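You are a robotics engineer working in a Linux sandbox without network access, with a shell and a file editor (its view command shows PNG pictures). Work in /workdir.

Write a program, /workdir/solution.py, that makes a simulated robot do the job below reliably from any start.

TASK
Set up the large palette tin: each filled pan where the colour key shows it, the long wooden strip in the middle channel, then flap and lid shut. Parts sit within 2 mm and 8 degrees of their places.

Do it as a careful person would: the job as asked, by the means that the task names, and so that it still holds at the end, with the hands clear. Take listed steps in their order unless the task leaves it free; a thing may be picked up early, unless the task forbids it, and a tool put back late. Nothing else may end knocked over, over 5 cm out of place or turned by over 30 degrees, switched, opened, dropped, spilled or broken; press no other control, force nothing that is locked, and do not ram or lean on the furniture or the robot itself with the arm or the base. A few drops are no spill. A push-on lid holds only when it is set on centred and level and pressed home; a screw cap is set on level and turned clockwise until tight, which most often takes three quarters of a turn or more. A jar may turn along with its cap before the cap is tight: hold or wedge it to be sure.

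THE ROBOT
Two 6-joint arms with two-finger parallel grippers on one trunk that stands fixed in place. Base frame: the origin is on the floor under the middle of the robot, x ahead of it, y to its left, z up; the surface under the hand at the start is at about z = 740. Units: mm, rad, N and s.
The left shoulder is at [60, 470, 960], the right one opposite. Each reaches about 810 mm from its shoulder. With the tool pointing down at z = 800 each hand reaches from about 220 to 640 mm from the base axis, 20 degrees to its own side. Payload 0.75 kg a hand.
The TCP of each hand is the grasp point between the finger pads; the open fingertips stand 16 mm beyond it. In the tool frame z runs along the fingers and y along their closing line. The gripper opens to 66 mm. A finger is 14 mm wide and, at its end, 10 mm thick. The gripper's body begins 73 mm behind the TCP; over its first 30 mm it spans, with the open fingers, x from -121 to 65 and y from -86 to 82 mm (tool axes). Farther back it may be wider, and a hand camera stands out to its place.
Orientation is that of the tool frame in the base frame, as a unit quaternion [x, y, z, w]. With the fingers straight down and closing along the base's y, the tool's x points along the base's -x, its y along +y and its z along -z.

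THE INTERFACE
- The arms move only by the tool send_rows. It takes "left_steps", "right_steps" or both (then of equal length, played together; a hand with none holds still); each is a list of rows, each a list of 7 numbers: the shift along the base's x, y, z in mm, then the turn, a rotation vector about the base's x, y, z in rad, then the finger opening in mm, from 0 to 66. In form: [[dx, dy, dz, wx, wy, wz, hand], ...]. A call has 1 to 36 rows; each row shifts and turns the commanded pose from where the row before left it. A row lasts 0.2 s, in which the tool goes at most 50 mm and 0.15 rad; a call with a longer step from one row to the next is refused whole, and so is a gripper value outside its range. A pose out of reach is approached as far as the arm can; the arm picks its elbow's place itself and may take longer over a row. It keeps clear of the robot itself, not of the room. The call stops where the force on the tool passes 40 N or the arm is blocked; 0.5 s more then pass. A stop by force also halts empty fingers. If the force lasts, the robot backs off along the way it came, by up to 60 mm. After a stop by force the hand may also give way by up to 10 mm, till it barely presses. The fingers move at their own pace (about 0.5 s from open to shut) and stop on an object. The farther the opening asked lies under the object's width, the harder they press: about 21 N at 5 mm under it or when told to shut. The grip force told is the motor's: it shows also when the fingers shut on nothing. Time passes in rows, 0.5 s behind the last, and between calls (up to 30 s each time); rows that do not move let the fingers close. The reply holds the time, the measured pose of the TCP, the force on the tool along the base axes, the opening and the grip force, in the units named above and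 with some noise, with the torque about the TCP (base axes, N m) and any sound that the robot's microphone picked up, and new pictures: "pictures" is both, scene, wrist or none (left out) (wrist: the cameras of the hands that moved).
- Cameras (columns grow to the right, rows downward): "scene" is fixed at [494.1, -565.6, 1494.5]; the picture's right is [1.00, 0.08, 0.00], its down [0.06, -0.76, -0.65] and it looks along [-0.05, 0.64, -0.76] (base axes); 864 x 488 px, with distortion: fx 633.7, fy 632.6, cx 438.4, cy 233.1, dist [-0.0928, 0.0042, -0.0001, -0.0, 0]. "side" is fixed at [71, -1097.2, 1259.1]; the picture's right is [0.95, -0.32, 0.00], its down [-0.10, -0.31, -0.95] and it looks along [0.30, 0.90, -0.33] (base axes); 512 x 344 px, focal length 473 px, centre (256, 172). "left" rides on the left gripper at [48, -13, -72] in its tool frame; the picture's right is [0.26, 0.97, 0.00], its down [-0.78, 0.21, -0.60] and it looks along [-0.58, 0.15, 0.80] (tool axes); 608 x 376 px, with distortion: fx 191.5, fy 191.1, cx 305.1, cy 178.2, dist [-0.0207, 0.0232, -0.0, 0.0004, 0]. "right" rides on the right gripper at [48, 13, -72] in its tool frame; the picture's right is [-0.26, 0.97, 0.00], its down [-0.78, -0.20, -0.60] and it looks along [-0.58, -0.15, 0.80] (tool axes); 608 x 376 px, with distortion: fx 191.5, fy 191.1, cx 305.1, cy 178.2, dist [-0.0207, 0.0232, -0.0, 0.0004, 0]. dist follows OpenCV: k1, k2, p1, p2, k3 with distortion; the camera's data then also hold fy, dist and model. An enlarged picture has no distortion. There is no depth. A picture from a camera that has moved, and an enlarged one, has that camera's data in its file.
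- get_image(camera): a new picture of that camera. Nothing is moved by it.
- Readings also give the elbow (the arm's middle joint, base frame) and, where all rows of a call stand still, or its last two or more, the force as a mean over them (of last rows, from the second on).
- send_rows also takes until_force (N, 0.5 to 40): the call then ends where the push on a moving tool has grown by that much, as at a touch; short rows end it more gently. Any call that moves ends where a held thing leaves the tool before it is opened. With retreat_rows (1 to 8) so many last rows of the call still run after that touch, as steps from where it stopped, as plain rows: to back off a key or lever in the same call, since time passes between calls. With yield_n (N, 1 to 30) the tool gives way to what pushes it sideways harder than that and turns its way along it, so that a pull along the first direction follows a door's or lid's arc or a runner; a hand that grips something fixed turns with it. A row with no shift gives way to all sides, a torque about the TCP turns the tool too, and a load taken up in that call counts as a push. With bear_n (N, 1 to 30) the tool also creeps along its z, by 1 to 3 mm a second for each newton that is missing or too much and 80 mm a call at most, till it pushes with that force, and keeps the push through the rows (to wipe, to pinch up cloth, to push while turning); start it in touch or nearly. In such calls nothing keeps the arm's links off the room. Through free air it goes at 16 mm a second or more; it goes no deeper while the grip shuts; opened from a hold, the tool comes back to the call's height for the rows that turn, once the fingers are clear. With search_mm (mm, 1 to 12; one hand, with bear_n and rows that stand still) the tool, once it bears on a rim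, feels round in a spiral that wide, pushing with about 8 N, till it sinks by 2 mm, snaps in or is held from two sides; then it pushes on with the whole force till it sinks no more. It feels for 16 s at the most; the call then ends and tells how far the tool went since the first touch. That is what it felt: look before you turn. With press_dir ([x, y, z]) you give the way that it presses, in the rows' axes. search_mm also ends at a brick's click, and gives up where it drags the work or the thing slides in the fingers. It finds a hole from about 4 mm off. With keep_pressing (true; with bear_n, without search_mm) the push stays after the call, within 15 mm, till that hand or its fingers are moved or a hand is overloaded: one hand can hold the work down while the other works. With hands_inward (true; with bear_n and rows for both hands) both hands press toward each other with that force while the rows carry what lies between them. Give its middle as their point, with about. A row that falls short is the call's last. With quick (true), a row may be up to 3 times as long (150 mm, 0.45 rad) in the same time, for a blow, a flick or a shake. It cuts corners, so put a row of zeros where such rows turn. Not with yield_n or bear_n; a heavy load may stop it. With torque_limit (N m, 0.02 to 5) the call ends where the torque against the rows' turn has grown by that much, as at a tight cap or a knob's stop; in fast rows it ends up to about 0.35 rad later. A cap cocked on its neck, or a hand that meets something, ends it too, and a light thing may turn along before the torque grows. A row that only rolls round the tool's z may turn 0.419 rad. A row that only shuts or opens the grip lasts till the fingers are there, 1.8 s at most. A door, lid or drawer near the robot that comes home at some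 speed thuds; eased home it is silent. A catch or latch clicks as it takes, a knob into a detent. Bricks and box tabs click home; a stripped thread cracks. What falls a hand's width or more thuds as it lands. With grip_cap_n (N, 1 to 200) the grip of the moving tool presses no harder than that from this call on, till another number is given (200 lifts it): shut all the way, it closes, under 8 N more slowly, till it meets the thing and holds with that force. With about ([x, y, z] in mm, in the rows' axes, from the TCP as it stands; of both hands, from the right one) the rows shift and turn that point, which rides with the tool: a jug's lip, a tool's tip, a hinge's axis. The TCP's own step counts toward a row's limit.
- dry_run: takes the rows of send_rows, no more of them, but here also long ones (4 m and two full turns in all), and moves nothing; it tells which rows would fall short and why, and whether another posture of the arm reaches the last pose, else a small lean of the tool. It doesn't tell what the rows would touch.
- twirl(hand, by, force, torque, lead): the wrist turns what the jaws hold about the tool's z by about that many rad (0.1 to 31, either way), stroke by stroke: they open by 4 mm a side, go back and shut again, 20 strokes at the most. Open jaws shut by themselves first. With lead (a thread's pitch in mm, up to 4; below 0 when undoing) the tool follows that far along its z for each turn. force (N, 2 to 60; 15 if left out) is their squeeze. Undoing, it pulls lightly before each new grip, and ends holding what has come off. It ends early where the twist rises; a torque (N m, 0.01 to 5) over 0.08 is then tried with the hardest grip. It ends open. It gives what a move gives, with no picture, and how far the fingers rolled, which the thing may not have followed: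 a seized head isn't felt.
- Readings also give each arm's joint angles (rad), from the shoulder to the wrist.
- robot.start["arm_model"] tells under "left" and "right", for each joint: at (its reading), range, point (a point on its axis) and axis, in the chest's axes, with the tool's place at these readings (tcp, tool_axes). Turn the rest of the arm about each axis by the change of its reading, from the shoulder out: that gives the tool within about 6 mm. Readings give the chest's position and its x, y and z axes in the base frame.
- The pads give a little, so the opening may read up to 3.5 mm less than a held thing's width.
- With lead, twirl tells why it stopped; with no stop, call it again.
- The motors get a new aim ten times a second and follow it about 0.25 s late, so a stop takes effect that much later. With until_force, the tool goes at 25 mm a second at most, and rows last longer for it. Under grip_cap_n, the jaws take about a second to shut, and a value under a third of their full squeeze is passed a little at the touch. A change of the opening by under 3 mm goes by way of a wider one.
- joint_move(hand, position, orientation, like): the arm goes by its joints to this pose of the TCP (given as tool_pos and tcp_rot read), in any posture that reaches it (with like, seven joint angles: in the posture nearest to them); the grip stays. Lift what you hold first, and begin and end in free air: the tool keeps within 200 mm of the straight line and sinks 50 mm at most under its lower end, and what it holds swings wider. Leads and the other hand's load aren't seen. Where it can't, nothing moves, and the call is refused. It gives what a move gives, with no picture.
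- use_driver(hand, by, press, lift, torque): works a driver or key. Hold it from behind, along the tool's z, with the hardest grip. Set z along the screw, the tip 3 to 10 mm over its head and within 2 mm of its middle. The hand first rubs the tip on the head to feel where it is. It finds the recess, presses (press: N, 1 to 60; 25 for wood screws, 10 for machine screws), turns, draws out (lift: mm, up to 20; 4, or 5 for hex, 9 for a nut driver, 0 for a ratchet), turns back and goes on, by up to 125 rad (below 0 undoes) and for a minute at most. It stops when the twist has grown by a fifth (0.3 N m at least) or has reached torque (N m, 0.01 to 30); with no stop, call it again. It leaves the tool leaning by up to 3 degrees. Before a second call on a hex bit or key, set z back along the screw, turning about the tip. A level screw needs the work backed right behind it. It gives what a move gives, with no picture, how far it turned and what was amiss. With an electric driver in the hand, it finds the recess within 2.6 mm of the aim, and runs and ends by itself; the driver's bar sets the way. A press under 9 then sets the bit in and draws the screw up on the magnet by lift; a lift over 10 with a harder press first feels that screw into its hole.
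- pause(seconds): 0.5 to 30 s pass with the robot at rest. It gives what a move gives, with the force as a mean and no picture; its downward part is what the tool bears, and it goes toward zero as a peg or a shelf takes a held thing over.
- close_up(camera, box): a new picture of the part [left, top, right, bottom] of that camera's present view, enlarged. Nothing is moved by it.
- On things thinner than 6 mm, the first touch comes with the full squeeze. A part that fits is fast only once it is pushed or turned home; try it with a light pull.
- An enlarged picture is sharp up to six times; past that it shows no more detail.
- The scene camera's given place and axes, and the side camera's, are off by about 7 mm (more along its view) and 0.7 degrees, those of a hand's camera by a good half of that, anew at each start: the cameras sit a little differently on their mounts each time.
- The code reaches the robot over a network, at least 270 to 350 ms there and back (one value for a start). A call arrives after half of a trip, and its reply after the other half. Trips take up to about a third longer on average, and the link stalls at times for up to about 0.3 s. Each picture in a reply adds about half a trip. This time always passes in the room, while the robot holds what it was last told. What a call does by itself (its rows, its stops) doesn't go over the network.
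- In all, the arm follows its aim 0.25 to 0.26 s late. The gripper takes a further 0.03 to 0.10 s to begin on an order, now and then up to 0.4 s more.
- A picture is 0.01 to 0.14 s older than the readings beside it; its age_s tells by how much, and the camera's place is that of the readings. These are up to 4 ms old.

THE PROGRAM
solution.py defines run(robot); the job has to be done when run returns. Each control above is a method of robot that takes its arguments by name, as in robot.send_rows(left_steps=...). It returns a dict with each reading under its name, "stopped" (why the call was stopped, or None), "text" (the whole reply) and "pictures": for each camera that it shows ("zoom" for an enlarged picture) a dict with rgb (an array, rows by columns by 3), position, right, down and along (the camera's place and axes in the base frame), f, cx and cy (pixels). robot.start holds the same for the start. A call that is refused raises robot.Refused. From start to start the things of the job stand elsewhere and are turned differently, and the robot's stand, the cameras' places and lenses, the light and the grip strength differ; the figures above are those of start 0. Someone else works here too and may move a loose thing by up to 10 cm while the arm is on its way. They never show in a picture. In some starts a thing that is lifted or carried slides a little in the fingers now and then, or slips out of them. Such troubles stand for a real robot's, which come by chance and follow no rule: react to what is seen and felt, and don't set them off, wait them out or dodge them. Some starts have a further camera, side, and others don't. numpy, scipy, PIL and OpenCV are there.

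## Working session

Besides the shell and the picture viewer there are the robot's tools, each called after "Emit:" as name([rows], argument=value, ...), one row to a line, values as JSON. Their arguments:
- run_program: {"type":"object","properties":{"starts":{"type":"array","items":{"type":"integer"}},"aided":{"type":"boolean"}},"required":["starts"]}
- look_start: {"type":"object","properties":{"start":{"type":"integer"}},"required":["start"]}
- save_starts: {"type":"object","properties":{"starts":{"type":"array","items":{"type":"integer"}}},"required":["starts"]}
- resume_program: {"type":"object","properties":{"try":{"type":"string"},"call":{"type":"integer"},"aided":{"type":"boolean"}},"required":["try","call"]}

Start 0 reads:
time: 0.0
left_tool_pos: [329.4, 128.1, 1034.3]
left_tcp_rot: [0.002, 1.0, 0.009, -0.007]
left_ft_force: [0.3, 0.9, -0.7]
left_torque: [0.01, -0.01, -0.02]
left_finger_gap: 66.1
left_finger_force: 0.0
left_joint angles: [0.904, 0.279, 0.0, 1.285, 0.002, 1.6, 0.899]
left_elbow: [145.9, 358.6, 1232.0]
right_tool_pos: [306.1, -177.9, 1062.0]
right_tcp_rot: [-0.002, 1.0, -0.006, -0.007]
right_ft_force: [0.0, -0.1, -0.2]
right_torque: [0.03, -0.01, -0.01]
right_finger_gap: 66.0
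right_finger_force: 0.1
right_joint angles: [0.869, 0.087, 0.0, 1.457, 0.002, 1.616, 0.866]
right_elbow: [114.2, -405.3, 1255.8]
chest position: [-0.1, -0.1, 959.9]
chest axes: [[1.0, 0.0004, 0.0], [-0.0004, 1.0, 0.0], [0.0, 0.0, 1.0]]
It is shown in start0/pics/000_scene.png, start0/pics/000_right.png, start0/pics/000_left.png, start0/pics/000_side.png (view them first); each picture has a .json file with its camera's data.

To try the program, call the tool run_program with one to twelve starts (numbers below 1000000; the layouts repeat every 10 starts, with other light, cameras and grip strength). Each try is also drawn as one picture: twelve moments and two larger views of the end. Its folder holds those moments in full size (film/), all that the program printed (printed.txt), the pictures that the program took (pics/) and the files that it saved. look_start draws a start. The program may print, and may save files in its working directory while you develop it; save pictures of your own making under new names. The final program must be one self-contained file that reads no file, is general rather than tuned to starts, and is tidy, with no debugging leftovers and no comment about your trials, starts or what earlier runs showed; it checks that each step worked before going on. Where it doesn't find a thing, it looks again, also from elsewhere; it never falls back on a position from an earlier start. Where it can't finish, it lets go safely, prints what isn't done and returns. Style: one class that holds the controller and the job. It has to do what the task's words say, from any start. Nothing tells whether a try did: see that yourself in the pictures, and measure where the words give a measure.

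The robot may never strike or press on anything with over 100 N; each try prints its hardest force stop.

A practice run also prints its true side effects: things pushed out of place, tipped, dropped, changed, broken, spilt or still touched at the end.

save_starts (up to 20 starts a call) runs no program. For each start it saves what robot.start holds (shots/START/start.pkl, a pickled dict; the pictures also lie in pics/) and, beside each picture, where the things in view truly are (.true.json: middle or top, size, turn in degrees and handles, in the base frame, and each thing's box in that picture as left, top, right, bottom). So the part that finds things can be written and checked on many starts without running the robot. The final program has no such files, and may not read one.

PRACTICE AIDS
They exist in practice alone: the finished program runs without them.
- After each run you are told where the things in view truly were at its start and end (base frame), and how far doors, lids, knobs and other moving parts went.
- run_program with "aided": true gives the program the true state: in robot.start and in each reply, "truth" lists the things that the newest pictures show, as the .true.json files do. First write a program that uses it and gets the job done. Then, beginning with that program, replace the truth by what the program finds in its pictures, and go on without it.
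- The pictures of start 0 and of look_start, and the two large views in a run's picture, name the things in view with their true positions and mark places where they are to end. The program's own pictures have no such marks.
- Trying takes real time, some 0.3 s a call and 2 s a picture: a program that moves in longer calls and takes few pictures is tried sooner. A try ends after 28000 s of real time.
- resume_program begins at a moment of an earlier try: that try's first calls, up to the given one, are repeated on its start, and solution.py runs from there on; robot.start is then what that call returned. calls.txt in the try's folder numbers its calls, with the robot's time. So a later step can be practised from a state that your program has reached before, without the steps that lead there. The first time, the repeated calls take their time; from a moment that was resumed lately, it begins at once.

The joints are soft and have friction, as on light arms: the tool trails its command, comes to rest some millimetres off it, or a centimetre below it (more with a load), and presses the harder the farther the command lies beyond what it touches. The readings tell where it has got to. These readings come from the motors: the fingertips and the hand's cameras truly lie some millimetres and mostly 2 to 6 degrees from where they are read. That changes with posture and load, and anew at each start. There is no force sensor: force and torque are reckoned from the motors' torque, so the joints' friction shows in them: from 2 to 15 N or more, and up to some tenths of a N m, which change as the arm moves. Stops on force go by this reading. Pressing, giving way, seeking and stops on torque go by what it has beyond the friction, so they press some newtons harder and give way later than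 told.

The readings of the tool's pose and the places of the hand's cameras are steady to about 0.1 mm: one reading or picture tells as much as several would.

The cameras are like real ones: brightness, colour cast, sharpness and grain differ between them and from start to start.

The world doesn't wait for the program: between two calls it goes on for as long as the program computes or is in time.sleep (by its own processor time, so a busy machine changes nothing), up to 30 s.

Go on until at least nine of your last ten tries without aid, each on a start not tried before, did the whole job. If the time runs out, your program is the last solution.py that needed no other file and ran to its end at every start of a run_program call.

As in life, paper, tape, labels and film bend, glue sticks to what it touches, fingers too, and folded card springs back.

```bash
cd /workdir && ls -laR . | head -50 && cat start0/pics/*.json; nproc; free -g; python3 -c "import cv2, numpy, scipy; print(cv2.__version__, numpy.__version__, scipy.__version__)"; pip list 2>/dev/null
```

```text
.:
total 16
drwxr-xr-x  4 agent agent 4096 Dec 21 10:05 .
drwxr-xr-x 22 root  root  4096 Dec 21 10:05 ..
drwxr-xr-x  2 agent agent 4096 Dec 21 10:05 pics
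drwxr-xr-x  3 agent agent 4096 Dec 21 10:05 start0

./pics:
total 8
drwxr-xr-x 2 agent agent 4096 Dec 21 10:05 .
drwxr-xr-x 4 agent agent 4096 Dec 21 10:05 ..

./start0:
total 12
drwxr-xr-x 3 agent agent 4096 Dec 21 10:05 .
drwxr-xr-x 4 agent agent 4096 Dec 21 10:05 ..
drwxr-xr-x 2 agent agent 4096 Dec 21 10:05 pics

./start0/pics:
total 1416
drwxr-xr-x 2 agent agent   4096 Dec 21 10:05 .
drwxr-xr-x 3 agent agent   4096 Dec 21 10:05 ..
-rw-r--r-- 1 agent agent    271 Jan  1  1970 000_left.json
-rw-r--r-- 1 agent agent 294238 Jan  1  1970 000_left.png
-rw-r--r-- 1 agent agent    275 Jan  1  1970 000_right.json
-rw-r--r-- 1 agent agent 308829 Jan  1  1970 000_right.png
-rw-r--r-- 1 agent agent    273 Jan  1  1970 000_scene.json
-rw-r--r-- 1 agent agent 539752 Jan  1  1970 000_scene.png
-rw-r--r-- 1 agent agent    195 Jan  1  1970 000_side.json
-rw-r--r-- 1 agent agent 274580 Jan  1  1970 000_side.png
{"position": [282.1, 113.5, 1106.9], "right": [-0.2523, 0.9675, 0.0198], "down": [0.7854, 0.1927, 0.5882], "along": [0.5652, 0.164, -0.8085], "f": 191.5, "cx": 305.1, "cy": 178.2, "fy": 191.1, "dist": [-0.0207, 0.0232, -0.0, 0.0004, 0], "model": "radial", "age_s": 0.043}{"position": [258.1, -164.1, 1134.7], "right": [0.2517, 0.9677, -0.0162], "down": [0.7849, -0.1943, 0.5884], "along": [0.5662, -0.1608, -0.8084], "f": 191.5, "cx": 305.1, "cy": 178.2, "fy": 191.1, "dist": [-0.0207, 0.0232, -0.0, 0.0004, 0], "model": "radial", "age_s": 0.021}{"position": [494.1, -565.6, 1494.5], "right": [0.9969, 0.0792, 0.0], "down": [0.0604, -0.7601, -0.6469], "along": [-0.0513, 0.6449, -0.7625], "f": 633.7, "cx": 438.4, "cy": 233.1, "fy": 632.6, "dist": [-0.0928, 0.0042, -0.0001, -0.0, 0], "model": "radial", "age_s": 0.043}{"position": [71.0, -1097.2, 1259.1], "right": [0.949, -0.3152, 0.0],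 "down": [-0.1027, -0.3091, -0.9455], "along": [0.298, 0.8973, -0.3257], "f": 472.6, "cx": 256.0, "cy": 172.0, "age_s": 0.023}2
               total        used        free      shared  buff/cache   available
Mem:               3           0           3           0           0           3
Swap:              0           0           0
4.12.0 2.3.5 1.16.1
```

View /workdir/start0/pics/000_scene.png

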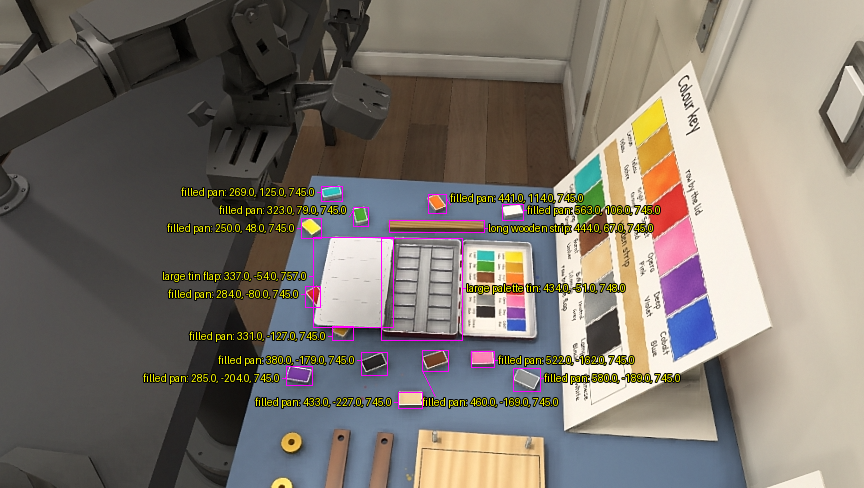

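View /workdir/start0/pics/000_right.png

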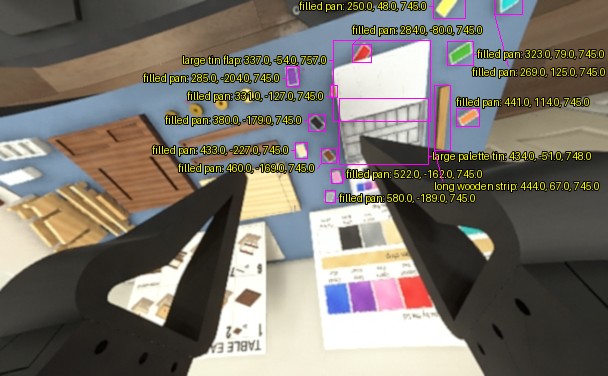

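View /workdir/start0/pics/000_left.png

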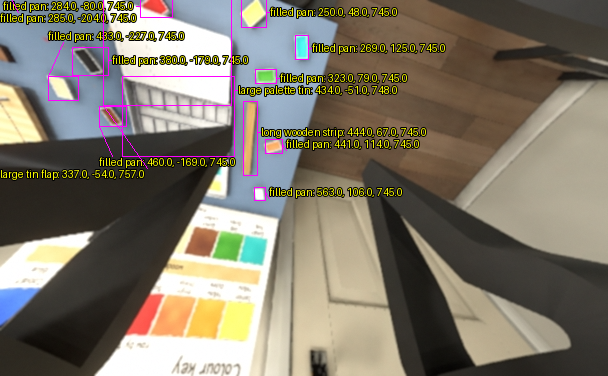

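View /workdir/start0/pics/000_side.png

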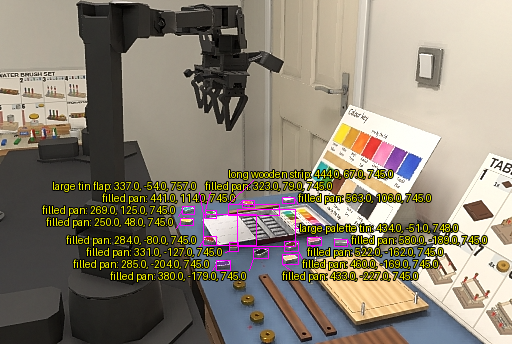

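Emit:
save_starts(starts=[0,1,2,3,4,5,6,7,8,9,10,11,12,13,14,15,16,17,18,19])

```text
shots/0: start.pkl, pics/000_scene.true.json, pics/000_right.true.json, pics/000_left.true.json, pics/000_side.true.json
shots/1: start.pkl, pics/000_scene.true.json, pics/000_right.true.json, pics/000_left.true.json, pics/000_side.true.json
shots/2: start.pkl, pics/000_scene.true.json, pics/000_right.true.json, pics/000_left.true.json, pics/000_side.true.json
shots/3: start.pkl, pics/000_scene.true.json, pics/000_right.true.json, pics/000_left.true.json, pics/000_side.true.json
shots/4: start.pkl, pics/000_scene.true.json, pics/000_right.true.json, pics/000_left.true.json, pics/000_side.true.json
shots/5: start.pkl, pics/000_scene.true.json, pics/000_right.true.json, pics/000_left.true.json, pics/000_side.true.json
shots/6: start.pkl, pics/000_scene.true.json, pics/000_right.true.json, pics/000_left.true.json, pics/000_side.true.json
shots/7: start.pkl, pics/000_scene.true.json, pics/000_right.true.json, pics/000_left.true.json, pics/000_side.true.json
shots/8: start.pkl, pics/000_scene.true.json, pics/000_right.true.json, pics/000_left.true.json, pics/000_side.true.json
shots/9: start.pkl, pics/000_scene.true.json, pics/000_right.true.json, pics/000_left.true.json, pics/000_side.true.json
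shots/10: start.pkl, pics/000_scene.true.json, pics/000_right.true.json, pics/000_left.true.json, pics/000_side.true.json
shots/11: start.pkl, pics/000_scene.true.json, pics/000_right.true.json, pics/000_left.true.json, pics/000_side.true.json
shots/12: start.pkl, pics/000_scene.true.json, pics/000_right.true.json, pics/000_left.true.json, pics/000_side.true.json
shots/13: start.pkl, pics/000_scene.true.json, pics/000_right.true.json, pics/000_left.true.json, pics/000_side.true.json
shots/14: start.pkl, pics/000_scene.true.json, pics/000_right.true.json, pics/000_left.true.json, pics/000_side.true.json
shots/15: start.pkl, pics/000_scene.true.json, pics/000_right.true.json, pics/000_left.true.json, pics/000_side.true.json
shots/16: start.pkl, pics/000_scene.true.json, pics/000_right.true.json, pics/000_left.true.json, pics/000_side.true.json
shots/17: start.pkl, pics/000_scene.true.json, pics/000_right.true.json, pics/000_left.true.json, pics/000_side.true.json
shots/18: start.pkl, pics/000_scene.true.json, pics/000_right.true.json, pics/000_left.true.json, pics/000_side.true.json
shots/19: start.pkl, pics/000_scene.true.json, pics/000_right.true.json, pics/000_left.true.json, pics/000_side.true.json
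```

```bash
cd /workdir && ls shots/0/pics; cat shots/0/pics/000_scene.true.json; python3 -c "
import pickle
d=pickle.load(open('shots/0/start.pkl','rb'))
for k,v in d.items():
    if k=='pictures':
        for c,p in v.items(): print(c,{a:(b if a!='rgb' else b.shape) for a,b in p.items()})
    else: print(k,v)
"
```

```text
000_left.json
000_left.png
000_left.true.json
000_right.json
000_right.png
000_right.true.json
000_scene.json
000_scene.png
000_scene.true.json
000_side.json
000_side.png
000_side.true.json
{"time_s": 0.0, "things": [{"name": "large palette tin", "centre": [434.0, -51.0, 748.0], "size": [166.0, 104.0, 16.0], "yaw": -89.0, "tilt": 0, "foot_top_z": [740.0, 756.0], "box": [381, 238, 462, 340]}, {"name": "filled pan", "centre": [250.0, 48.0, 745.0], "size": [19.0, 30.0, 10.0], "yaw": 48.0, "tilt": 0, "foot_top_z": [740.0, 750.0], "box": [301, 218, 321, 238]}, {"name": "filled pan", "centre": [331.0, -127.0, 745.0], "size": [19.0, 30.0, 10.0], "yaw": 157.0, "tilt": 0, "foot_top_z": [740.0, 750.0], "box": [332, 326, 353, 340]}, {"name": "filled pan", "centre": [441.0, 114.0, 745.0], "size": [19.0, 30.0, 10.0], "yaw": -149.0, "tilt": 0, "foot_top_z": [740.0, 750.0], "box": [428, 194, 446, 213]}, {"name": "filled pan", "centre": [284.0, -80.0, 745.0], "size": [19.0, 30.0, 10.0], "yaw": 42.0, "tilt": 0, "foot_top_z": [740.0, 750.0], "box": [305, 286, 320, 307]}, {"name": "filled pan", "centre": [522.0, -162.0, 745.0], "size": [19.0, 30.0, 10.0], "yaw": -85.0, "tilt": 0, "foot_top_z": [740.0, 750.0], "box": [471, 351, 494, 367]}, {"name": "filled pan", "centre": [285.0, -204.0, 745.0], "size": [19.0, 30.0, 10.0], "yaw": 85.0, "tilt": 0, "foot_top_z": [740.0, 750.0], "box": [286, 366, 312, 385]}, {"name": "filled pan", "centre": [269.0, 125.0, 745.0], "size":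 [19.0, 30.0, 10.0], "yaw": -70.0, "tilt": 0, "foot_top_z": [740.0, 750.0], "box": [321, 186, 342, 201]}, {"name": "filled pan", "centre": [323.0, 79.0, 745.0], "size": [19.0, 30.0, 10.0], "yaw": -160.0, "tilt": 0, "foot_top_z": [740.0, 750.0], "box": [353, 207, 368, 226]}, {"name": "filled pan", "centre": [460.0, -169.0, 745.0], "size": [19.0, 30.0, 10.0], "yaw": -65.0, "tilt": 0, "foot_top_z": [740.0, 750.0], "box": [422, 350, 448, 371]}, {"name": "filled pan", "centre": [433.0, -227.0, 745.0], "size": [19.0, 30.0, 10.0], "yaw": 94.0, "tilt": 0, "foot_top_z": [740.0, 750.0], "box": [398, 392, 422, 408]}, {"name": "filled pan", "centre": [580.0, -189.0, 745.0], "size": [19.0, 30.0, 10.0], "yaw": 66.0, "tilt": 0, "foot_top_z": [740.0, 750.0], "box": [513, 368, 540, 391]}, {"name": "filled pan", "centre": [380.0, -179.0, 745.0], "size": [19.0, 30.0, 10.0], "yaw": -61.0, "tilt": 0, "foot_top_z": [740.0, 750.0], "box": [361, 352, 387, 375]}, {"name": "filled pan", "centre": [563.0, 106.0, 745.0], "size": [19.0, 30.0, 10.0], "yaw": 106.0, "tilt": 0, "foot_top_z": [740.0, 750.0], "box": [502, 204, 523, 220]}, {"name": "long wooden strip", "centre": [444.0, 67.0, 745.0], "size": [148.0, 15.0, 10.0], "yaw": 3.0, "tilt": 0, "foot_top_z": [740.0, 750.0], "box": [389, 220, 484, 232]}, {"name": "large tin flap", "centre": [337.0, -54.0, 757.0], "handles": [[289.0, -55.0, 756.0]], "moves": "turns", "axis": [0.02, -1.0, 0.0], "pivot": [385.0, -52.0, 757.0], "now": 180.0, "shut_open": [0.0, 180.0], "box": [313, 237, 393, 327]}]}stopped None
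text time: 0.0
left_tool_pos: [329.4, 128.1, 1034.3]
left_tcp_rot: [0.002, 1.0, 0.009, -0.007]
left_ft_force: [0.3, 0.9, -0.7]
left_torque: [0.01, -0.01, -0.02]
left_finger_gap: 66.1
left_finger_force: 0.0
left_joint angles: [0.904, 0.279, 0.0, 1.285, 0.002, 1.6, 0.899]
left_elbow: [145.9, 358.6, 1232.0]
right_tool_pos: [306.1, -177.9, 1062.0]
right_tcp_rot: [-0.002, 1.0, -0.006, -0.007]
right_ft_force: [0.0, -0.1, -0.2]
right_torque: [0.03, -0.01, -0.01]
right_finger_gap: 66.0
right_finger_force: 0.1
right_joint angles: [0.869, 0.087, 0.0, 1.457, 0.002, 1.616, 0.866]
right_elbow: [114.2, -405.3, 1255.8]
chest position: [-0.1, -0.1, 959.9]
chest axes: [[1.0, 0.0004, 0.0], [-0.0004, 1.0, 0.0], [0.0, 0.0, 1.0]]
time 0.0
left_tool_pos [329.4, 128.1, 1034.3]
left_tcp_rot [0.002, 1.0, 0.009, -0.007]
left_ft_force [0.3, 0.9, -0.7]
left_torque [0.01, -0.01, -0.02]
left_finger_gap 66.1
left_finger_force 0.0
left_joint angles [0.904, 0.279, 0.0, 1.285, 0.002, 1.6, 0.899]
left_elbow [145.9, 358.6, 1232.0]
right_tool_pos [306.1, -177.9, 1062.0]
right_tcp_rot [-0.002, 1.0, -0.006, -0.007]
right_ft_force [0.0, -0.1, -0.2]
right_torque [0.03, -0.01, -0.01]
right_finger_gap 66.0
right_finger_force 0.1
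right_joint angles [0.869, 0.087, 0.0, 1.457, 0.002, 1.616, 0.866]
right_elbow [114.2, -405.3, 1255.8]
chest position [-0.1, -0.1, 959.9]
chest axes [[1.0, 0.0004, 0.0], [-0.0004, 1.0, 0.0], [0.0, 0.0, 1.0]]
scene {'position': array([ 494.1, -565.6, 1494.5]), 'right': array([0.9969, 0.0792, 0.    ]), 'down': array([ 0.0604, -0.7601, -0.6469]), 'along': array([-0.0513,  0.6449, -0.7625]), 'f': 633.7, 'cx': 438.4, 'cy': 233.1, 'fy': 632.6, 'dist': array([-0.0928,  0.0042, -0.0001, -0.    ,  0.    ]), 'model': 'radial', 'age_s': 0.043, 'rgb': (488, 864, 3)}
right {'position': array([ 258.1, -164.1, 1134.7]), 'right': array([ 0.2517,  0.9677, -0.0162]), 'down': array([ 0.7849, -0.1943,  0.5884]), 'along': array([ 0.5662, -0.1608, -0.8084]), 'f': 191.5, 'cx': 305.1, 'cy': 178.2, 'fy': 191.1, 'dist': array([-0.0207,  0.0232, -0.    ,  0.0004,  0.    ]), 'model': 'radial', 'age_s': 0.021, 'rgb': (376, 608, 3)}
left {'position': array([ 282.1,  113.5, 1106.9]), 'right': array([-0.2523,  0.9675,  0.0198]), 'down': array([0.7854, 0.1927, 0.5882]), 'along': array([ 0.5652,  0.164 , -0.8085]), 'f': 191.5, 'cx': 305.1, 'cy': 178.2, 'fy': 191.1, 'dist': array([-0.0207,  0.0232, -0.    ,  0.0004,  0.    ]), 'model': 'radial', 'age_s': 0.043, 'rgb': (376, 608, 3)}
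side {'position': array([   71. , -1097.2,  1259.1]), 'right': array([ 0.949 , -0.3152,  0.    ]), 'down': array([-0.1027, -0.3091, -0.9455]), 'along': array([ 0.298 ,  0.8973, -0.3257]), 'f': 472.6, 'cx': 256.0, 'cy': 172.0, 'age_s': 0.023, 'rgb': (344, 512, 3)}
arm_model {'left': {'at': [0.90338, 0.27925, 0.0, 1.28491, 0.0014, 1.60012, 0.89832], 'range': [[-3.05433, 3.05433], [-1.81514, 1.22173], [0.0, 0.0], [0.03491, 3.10669], [-3.05433, 3.05433], [-1.8326, 2.19911], [-3.05433, 3.05433]], 'point': [[60.0, 470.0, -48.1], [60.0, 470.0, 0.0], [60.0, 470.0, 0.0], [146.6, 360.1, 272.0], [270.4, 203.0, 273.3], [332.3, 124.5, 273.9], [330.7, 126.2, 169.2]], 'axis': [[0.0, 0.0, -1.0], [0.7854, 0.619, 0.0], [0.0, 0.0, 0.0], [0.7854, 0.619, 0.0], [-0.619, 0.7854, -0.0066], [0.7854, 0.619, -0.0014], [0.0152, -0.0169, 0.9997]], 'slides': [False, False, False, False, False, False, False], 'tcp': [329.4, 127.8, 74.2], 'tool_axes': [[-0.9999, 0.0041, 0.0145], [0.0043, 0.9998, 0.0169], [-0.0144, 0.0169, -0.9998]]}, 'right': {'at': [0.86952, 0.08779, 0.0, 1.45665, 0.00262, 1.61583, 0.86516], 'range': [[-3.05433, 3.05433], [-1.81514, 1.22173], [0.0, 0.0], [0.03491, 3.10669], [-3.05433, 3.05433], [-1.8326, 2.19911], [-3.05433, 3.05433]], 'point': [[60.0, -470.0, -48.0], [60.0, -470.0, 0.0], [60.0, -470.0, 0.0], [115.2, -404.6, 293.6], [244.2, -251.8, 298.9], [308.7, -175.4, 301.5], [307.2, -176.8, 196.8]], 'axis': [[0.0, 0.0, 1.0], [-0.7641, 0.6452, 0.0], [0.0, 0.0, 0.0], [-0.7641, 0.6452, 0.0], [0.6449, 0.7638, 0.0264], [-0.7641, 0.6451, 0.0026], [-0.0141, -0.0126, -0.9998]], 'slides': [False, False, False, False, False, False, False], 'tcp': [306.0, -178.0, 101.8], 'tool_axes': [[-0.9999, -0.0036, 0.0133], [-0.0038, 0.9999, -0.0126], [-0.0133, -0.0126, -0.9998]]}}
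```

View /workdir/shots/0/pics/000_scene.png

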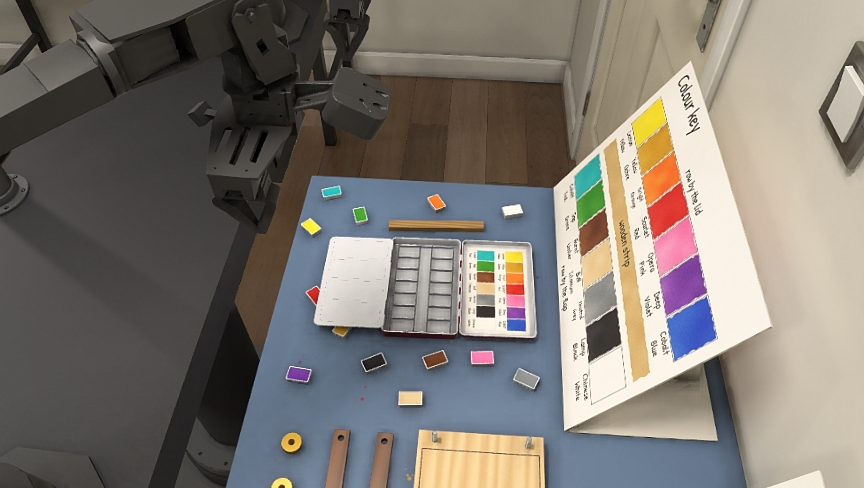

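```bash
cd /workdir && mkdir -p my && python3 -c "
from PIL import Image
for k in range(3):
    W=Image.new('RGB',(864*2,488*2))
    for i in range(4):
        s=k*4+i
        W.paste(Image.open(f'shots/{s}/pics/000_scene.png'),((i%2)*864,(i//2)*488))
    W.save(f'my/m{k}.png')
"
python3 -c "
import json
for s in range(20):
    T={}
    for c in ['scene','left','right','side']:
        try: t=json.load(open(f'shots/{s}/pics/000_{c}.true.json'))['things']
        except: print('no',c); continue
        for x in t: T[(x['name'],tuple(x['centre']))]=x
    print('---',s,sum(k[0]=='filled pan' for k in T))
    for k,x in T.items():
        if k[0]!='filled pan': print({a:b for a,b in x.items() if a!='box'})
    if s<10 or s==10: print([(x['centre'][:2],x['yaw']) for k,x in T.items() if k[0]=='filled pan'])
"
```

```text
--- 0 13
{'name': 'large palette tin', 'centre': [434.0, -51.0, 748.0], 'size': [166.0, 104.0, 16.0], 'yaw': -89.0, 'tilt': 0, 'foot_top_z': [740.0, 756.0]}
{'name': 'long wooden strip', 'centre': [444.0, 67.0, 745.0], 'size': [148.0, 15.0, 10.0], 'yaw': 3.0, 'tilt': 0, 'foot_top_z': [740.0, 750.0]}
{'name': 'large tin flap', 'centre': [337.0, -54.0, 757.0], 'handles': [[289.0, -55.0, 756.0]], 'moves': 'turns', 'axis': [0.02, -1.0, 0.0], 'pivot': [385.0, -52.0, 757.0], 'now': 180.0, 'shut_open': [0.0, 180.0]}
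[([250.0, 48.0], 48.0), ([331.0, -127.0], 157.0), ([441.0, 114.0], -149.0), ([284.0, -80.0], 42.0), ([522.0, -162.0], -85.0), ([285.0, -204.0], 85.0), ([269.0, 125.0], -70.0), ([323.0, 79.0], -160.0), ([460.0, -169.0], -65.0), ([433.0, -227.0], 94.0), ([580.0, -189.0], 66.0), ([380.0, -179.0], -61.0), ([563.0, 106.0], 106.0)]
--- 1 13
{'name': 'large palette tin', 'centre': [441.0, -44.0, 748.0], 'size': [166.0, 104.0, 16.0], 'yaw': -92.0, 'tilt': 0, 'foot_top_z': [740.0, 756.0]}
{'name': 'long wooden strip', 'centre': [490.0, 68.0, 745.0], 'size': [148.0, 15.0, 10.0], 'yaw': -3.0, 'tilt': 0, 'foot_top_z': [740.0, 750.0]}
{'name': 'large tin flap', 'centre': [344.0, -41.0, 757.0], 'handles': [[296.0, -39.0, 756.0]], 'moves': 'turns', 'axis': [-0.04, -1.0, 0.0], 'pivot': [392.0, -42.0, 757.0], 'now': 180.0, 'shut_open': [0.0, 180.0]}
[([294.0, 110.0], 21.0), ([405.0, -226.0], -54.0), ([351.0, 126.0], 15.0), ([245.0, -230.0], 121.0), ([552.0, -144.0], -86.0), ([511.0, -221.0], -52.0), ([268.0, -1.0], -105.0), ([320.0, 36.0], -84.0), ([305.0, -95.0], 161.0), ([390.0, -164.0], -177.0), ([520.0, 145.0], 134.0), ([338.0, -154.0], 113.0), ([452.0, 112.0], 77.0)]
--- 2 14
{'name': 'large palette tin', 'centre': [424.0, -168.0, 748.0], 'size': [166.0, 104.0, 16.0], 'yaw': -89.0, 'tilt': 0, 'foot_top_z': [740.0, 756.0]}
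{'name': 'long wooden strip', 'centre': [495.0, -44.0, 745.0], 'size': [148.0, 15.0, 10.0], 'yaw': 5.0, 'tilt': 0, 'foot_top_z': [740.0, 750.0]}
[([344.0, -22.0], 112.0), ([370.0, -296.0], -70.0), ([277.0, 28.0], 69.0), ([303.0, -272.0], -88.0), ([459.0, -327.0], -68.0), ([570.0, -327.0], 132.0), ([247.0, -24.0], -73.0), ([391.0, 34.0], 9.0), ([591.0, -279.0], 180.0), ([310.0, -323.0], -91.0), ([259.0, -226.0], 137.0), ([475.0, 42.0], -135.0), ([540.0, -274.0], 102.0), ([586.0, 7.0], 8.0)]
--- 3 14
{'name': 'large palette tin', 'centre': [450.0, -108.0, 748.0], 'size': [166.0, 104.0, 16.0], 'yaw': -89.0, 'tilt': 0, 'foot_top_z': [740.0, 756.0]}
{'name': 'long wooden strip', 'centre': [555.0, 6.0, 745.0], 'size': [148.0, 15.0, 10.0], 'yaw': -1.0, 'tilt': 0, 'foot_top_z': [740.0, 750.0]}
[([351.0, 53.0], 96.0), ([476.0, 58.0], 82.0), ([331.0, -7.0], -47.0), ([460.0, -285.0], -161.0), ([561.0, -204.0], -75.0), ([423.0, -231.0], 166.0), ([605.0, 63.0], -35.0), ([304.0, 97.0], -169.0), ([418.0, 69.0], 142.0), ([512.0, -284.0], 140.0), ([351.0, -193.0], -81.0), ([626.0, -284.0], 171.0), ([565.0, -260.0], 163.0), ([542.0, 73.0], -148.0)]
--- 4 14
{'name': 'large palette tin', 'centre': [420.0, -55.0, 748.0], 'size': [166.0, 104.0, 16.0], 'yaw': -90.0, 'tilt': 0, 'foot_top_z': [740.0, 756.0]}
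{'name': 'long wooden strip', 'centre': [516.0, 63.0, 745.0], 'size': [148.0, 15.0, 10.0], 'yaw': 0.0, 'tilt': 0, 'foot_top_z': [740.0, 750.0]}
[([270.0, 103.0], 103.0), ([385.0, -179.0], -88.0), ([430.0, 148.0], 91.0), ([269.0, -198.0], -144.0), ([514.0, -182.0], -64.0), ([447.0, -216.0], 159.0), ([287.0, -37.0], -121.0), ([488.0, 142.0], 94.0), ([587.0, -153.0], -54.0), ([573.0, -238.0], -27.0), ([333.0, -135.0], 144.0), ([306.0, -246.0], 72.0), ([243.0, -279.0], 98.0), ([602.0, -16.0], -67.0)]
--- 5 14
{'name': 'large palette tin', 'centre': [439.0, -4.0, 748.0], 'size': [166.0, 104.0, 16.0], 'yaw': -95.0, 'tilt': 0, 'foot_top_z': [740.0, 756.0]}
{'name': 'long wooden strip', 'centre': [491.0, 119.0, 745.0], 'size': [148.0, 15.0, 10.0], 'yaw': -4.0, 'tilt': 0, 'foot_top_z': [740.0, 750.0]}
[([268.0, 122.0], -175.0), ([318.0, -127.0], 146.0), ([577.0, 174.0], 156.0), ([291.0, -12.0], -171.0), ([500.0, -137.0], -106.0), ([393.0, -182.0], -23.0), ([413.0, 176.0], -67.0), ([332.0, 196.0], -144.0), ([327.0, 113.0], 64.0), ([498.0, -186.0], 23.0), ([425.0, -128.0], -108.0), ([449.0, -187.0], 44.0), ([585.0, -154.0], -88.0), ([464.0, 177.0], -29.0)]
--- 6 14
{'name': 'large palette tin', 'centre': [442.0, 56.0, 748.0], 'size': [166.0, 104.0, 16.0], 'yaw': -95.0, 'tilt': 0, 'foot_top_z': [740.0, 756.0]}
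{'name': 'long wooden strip', 'centre': [451.0, 171.0, 745.0], 'size': [148.0, 15.0, 10.0], 'yaw': 2.0, 'tilt': 0, 'foot_top_z': [740.0, 750.0]}
[([277.0, 28.0], -87.0), ([278.0, -75.0], -13.0), ([566.0, 209.0], -47.0), ([322.0, 142.0], -12.0), ([339.0, -20.0], -119.0), ([385.0, -74.0], 21.0), ([451.0, 228.0], -34.0), ([312.0, 220.0], -101.0), ([386.0, 229.0], 47.0), ([451.0, -101.0], 121.0), ([330.0, -124.0], -117.0), ([508.0, -105.0], -161.0), ([389.0, -143.0], -63.0), ([559.0, -71.0], 62.0)]
--- 7 13
{'name': 'large palette tin', 'centre': [420.0, -5.0, 748.0], 'size': [166.0, 104.0, 16.0], 'yaw': -90.0, 'tilt': 0, 'foot_top_z': [740.0, 756.0]}
{'name': 'long wooden strip', 'centre': [493.0, 128.0, 745.0], 'size': [148.0, 15.0, 10.0], 'yaw': 7.0, 'tilt': 0, 'foot_top_z': [740.0, 750.0]}
{'name': 'large tin flap', 'centre': [323.0, -5.0, 757.0], 'handles': [[275.0, -5.0, 756.0]], 'moves': 'turns', 'axis': [0.0, -1.0, 0.0], 'pivot': [371.0, -5.0, 757.0], 'now': 180.0, 'shut_open': [0.0, 180.0]}
[([263.0, 197.0], -87.0), ([573.0, -119.0], 104.0), ([292.0, -96.0], -1.0), ([405.0, -134.0], -91.0), ([386.0, 145.0], 122.0), ([261.0, 38.0], 101.0), ([313.0, 102.0], 21.0), ([554.0, 179.0], 135.0), ([494.0, -173.0], -51.0), ([288.0, -184.0], -6.0), ([514.0, -120.0], -102.0), ([339.0, -163.0], 159.0), ([281.0, 155.0], 83.0)]
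--- 8 13
{'name': 'large palette tin', 'centre': [427.0, -39.0, 748.0], 'size': [166.0, 104.0, 16.0], 'yaw': -177.0, 'tilt': 0, 'foot_top_z': [740.0, 756.0]}
{'name': 'long wooden strip', 'centre': [500.0, 89.0, 745.0], 'size': [148.0, 15.0, 10.0], 'yaw': -23.0, 'tilt': 0, 'foot_top_z': [740.0, 750.0]}
{'name': 'large tin flap', 'centre': [422.0, 58.0, 757.0], 'handles': [[420.0, 106.0, 756.0]], 'moves': 'turns', 'axis': [-1.0, -0.05, 0.0], 'pivot': [425.0, 10.0, 757.0], 'now': 180.0, 'shut_open': [0.0, 180.0]}
[([374.0, 121.0], 163.0), ([296.0, -251.0], 2.0), ([583.0, 13.0], 82.0), ([256.0, -191.0], -131.0), ([446.0, -208.0], -77.0), ([599.0, -68.0], -96.0), ([289.0, -38.0], 91.0), ([535.0, -154.0], -124.0), ([586.0, -169.0], -66.0), ([365.0, -228.0], 36.0), ([309.0, -134.0], -123.0), ([249.0, -129.0], 170.0), ([322.0, 125.0], 58.0)]
--- 9 12
{'name': 'large palette tin', 'centre': [412.0, -53.0, 748.0], 'size': [166.0, 104.0, 16.0], 'yaw': -91.0, 'tilt': 0, 'foot_top_z': [740.0, 756.0]}
{'name': 'long wooden strip', 'centre': [507.0, 70.0, 745.0], 'size': [148.0, 15.0, 10.0], 'yaw': -3.0, 'tilt': 0, 'foot_top_z': [740.0, 750.0]}
{'name': 'large tin flap', 'centre': [315.0, -50.0, 757.0], 'handles': [[267.0, -49.0, 756.0]], 'moves': 'turns', 'axis': [-0.02, -1.0, 0.0], 'pivot': [363.0, -51.0, 757.0], 'now': 180.0, 'shut_open': [0.0, 180.0]}
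{'name': 'thumb nut', 'centre': [295.0, -297.0, 746.0], 'size': [25.0, 25.0, 12.0], 'yaw': -90.0, 'tilt': 0, 'foot_top_z': [740.0, 752.0]}
[([271.0, 55.0], -98.0), ([596.0, -188.0], 167.0), ([477.0, 142.0], -92.0), ([353.0, -200.0], -68.0), ([587.0, -19.0], -1.0), ([347.0, 157.0], 88.0), ([253.0, -8.0], 35.0), ([411.0, -198.0], -86.0), ([289.0, -169.0], 158.0), ([476.0, -183.0], 20.0), ([529.0, -178.0], 89.0), ([591.0, 120.0], -59.0)]
--- 10 14
{'name': 'large palette tin', 'centre': [434.0, -51.0, 748.0], 'size': [166.0, 104.0, 16.0], 'yaw': -89.0, 'tilt': 0, 'foot_top_z': [740.0, 756.0]}
{'name': 'long wooden strip', 'centre': [444.0, 67.0, 745.0], 'size': [148.0, 15.0, 10.0], 'yaw': 3.0, 'tilt': 0, 'foot_top_z': [740.0, 750.0]}
[([250.0, 48.0], 48.0), ([331.0, -127.0], 157.0), ([441.0, 114.0], -149.0), ([284.0, -80.0], 42.0), ([522.0, -162.0], -85.0), ([285.0, -205.0], 85.0), ([305.0, -4.0], -85.0), ([269.0, 125.0], -70.0), ([323.0, 78.0], -160.0), ([460.0, -169.0], -65.0), ([433.0, -227.0], 94.0), ([580.0, -189.0], 66.0), ([380.0, -179.0], -61.0), ([563.0, 106.0], 106.0)]
--- 11 13
{'name': 'large palette tin', 'centre': [441.0, -44.0, 748.0], 'size': [166.0, 104.0, 16.0], 'yaw': -92.0, 'tilt': 0, 'foot_top_z': [740.0, 756.0]}
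{'name': 'long wooden strip', 'centre': [490.0, 68.0, 745.0], 'size': [148.0, 15.0, 10.0], 'yaw': -3.0, 'tilt': 0, 'foot_top_z': [740.0, 750.0]}
{'name': 'thumb nut', 'centre': [295.0, -297.0, 746.0], 'size': [25.0, 25.0, 12.0], 'yaw': -90.0, 'tilt': 0, 'foot_top_z': [740.0, 752.0]}
--- 12 14
{'name': 'large palette tin', 'centre': [424.0, -168.0, 748.0], 'size': [166.0, 104.0, 16.0], 'yaw': -89.0, 'tilt': 0, 'foot_top_z': [740.0, 756.0]}
{'name': 'long wooden strip', 'centre': [495.0, -44.0, 745.0], 'size': [148.0, 15.0, 10.0], 'yaw': 5.0, 'tilt': 0, 'foot_top_z': [740.0, 750.0]}
--- 13 14
{'name': 'large palette tin', 'centre': [450.0, -108.0, 748.0], 'size': [166.0, 104.0, 16.0], 'yaw': -89.0, 'tilt': 0, 'foot_top_z': [740.0, 756.0]}
{'name': 'long wooden strip', 'centre': [555.0, 6.0, 745.0], 'size': [148.0, 15.0, 10.0], 'yaw': -1.0, 'tilt': 0, 'foot_top_z': [740.0, 750.0]}
--- 14 14
{'name': 'large palette tin', 'centre': [420.0, -55.0, 748.0], 'size': [166.0, 104.0, 16.0], 'yaw': -90.0, 'tilt': 0, 'foot_top_z': [740.0, 756.0]}
{'name': 'long wooden strip', 'centre': [516.0, 63.0, 745.0], 'size': [148.0, 15.0, 10.0], 'yaw': 0.0, 'tilt': 0, 'foot_top_z': [740.0, 750.0]}
--- 15 14
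{'name': 'large palette tin', 'centre': [439.0, -4.0, 748.0], 'size': [166.0, 104.0, 16.0], 'yaw': -95.0, 'tilt': 0, 'foot_top_z': [740.0, 756.0]}
{'name': 'long wooden strip', 'centre': [491.0, 119.0, 745.0], 'size': [148.0, 15.0, 10.0], 'yaw': -4.0, 'tilt': 0, 'foot_top_z': [740.0, 750.0]}
--- 16 14
{'name': 'large palette tin', 'centre': [442.0, 56.0, 748.0], 'size': [166.0, 104.0, 16.0], 'yaw': -95.0, 'tilt': 0, 'foot_top_z': [740.0, 756.0]}
{'name': 'long wooden strip', 'centre': [451.0, 171.0, 745.0], 'size': [148.0, 15.0, 10.0], 'yaw': 2.0, 'tilt': 0, 'foot_top_z': [740.0, 750.0]}
--- 17 13
{'name': 'large palette tin', 'centre': [420.0, -5.0, 748.0], 'size': [166.0, 104.0, 16.0], 'yaw': -90.0, 'tilt': 0, 'foot_top_z': [740.0, 756.0]}
{'name': 'long wooden strip', 'centre': [493.0, 128.0, 745.0], 'size': [148.0, 15.0, 10.0], 'yaw': 7.0, 'tilt': 0, 'foot_top_z': [740.0, 750.0]}
{'name': 'large tin flap', 'centre': [323.0, -5.0, 757.0], 'handles': [[275.0, -5.0, 756.0]], 'moves': 'turns', 'axis': [0.0, -1.0, 0.0], 'pivot': [371.0, -5.0, 757.0], 'now': 180.0, 'shut_open': [0.0, 180.0]}
--- 18 14
{'name': 'large palette tin', 'centre': [427.0, -39.0, 748.0], 'size': [166.0, 104.0, 16.0], 'yaw': -177.0, 'tilt': 0, 'foot_top_z': [740.0, 756.0]}
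{'name': 'long wooden strip', 'centre': [500.0, 89.0, 745.0], 'size': [148.0, 15.0, 10.0], 'yaw': -23.0, 'tilt': 0, 'foot_top_z': [740.0, 750.0]}
--- 19 12
{'name': 'large palette tin', 'centre': [412.0, -53.0, 748.0], 'size': [166.0, 104.0, 16.0], 'yaw': -91.0, 'tilt': 0, 'foot_top_z': [740.0, 756.0]}
{'name': 'long wooden strip', 'centre': [507.0, 70.0, 745.0], 'size': [148.0, 15.0, 10.0], 'yaw': -3.0, 'tilt': 0, 'foot_top_z': [740.0, 750.0]}
{'name': 'large tin flap', 'centre': [315.0, -50.0, 757.0], 'handles': [[267.0, -49.0, 756.0]], 'moves': 'turns', 'axis': [-0.02, -1.0, 0.0], 'pivot': [363.0, -51.0, 757.0], 'now': 180.0, 'shut_open': [0.0, 180.0]}
{'name': 'thumb nut', 'centre': [295.0, -297.0, 746.0], 'size': [25.0, 25.0, 12.0], 'yaw': -90.0, 'tilt': 0, 'foot_top_z': [740.0, 752.0]}
```

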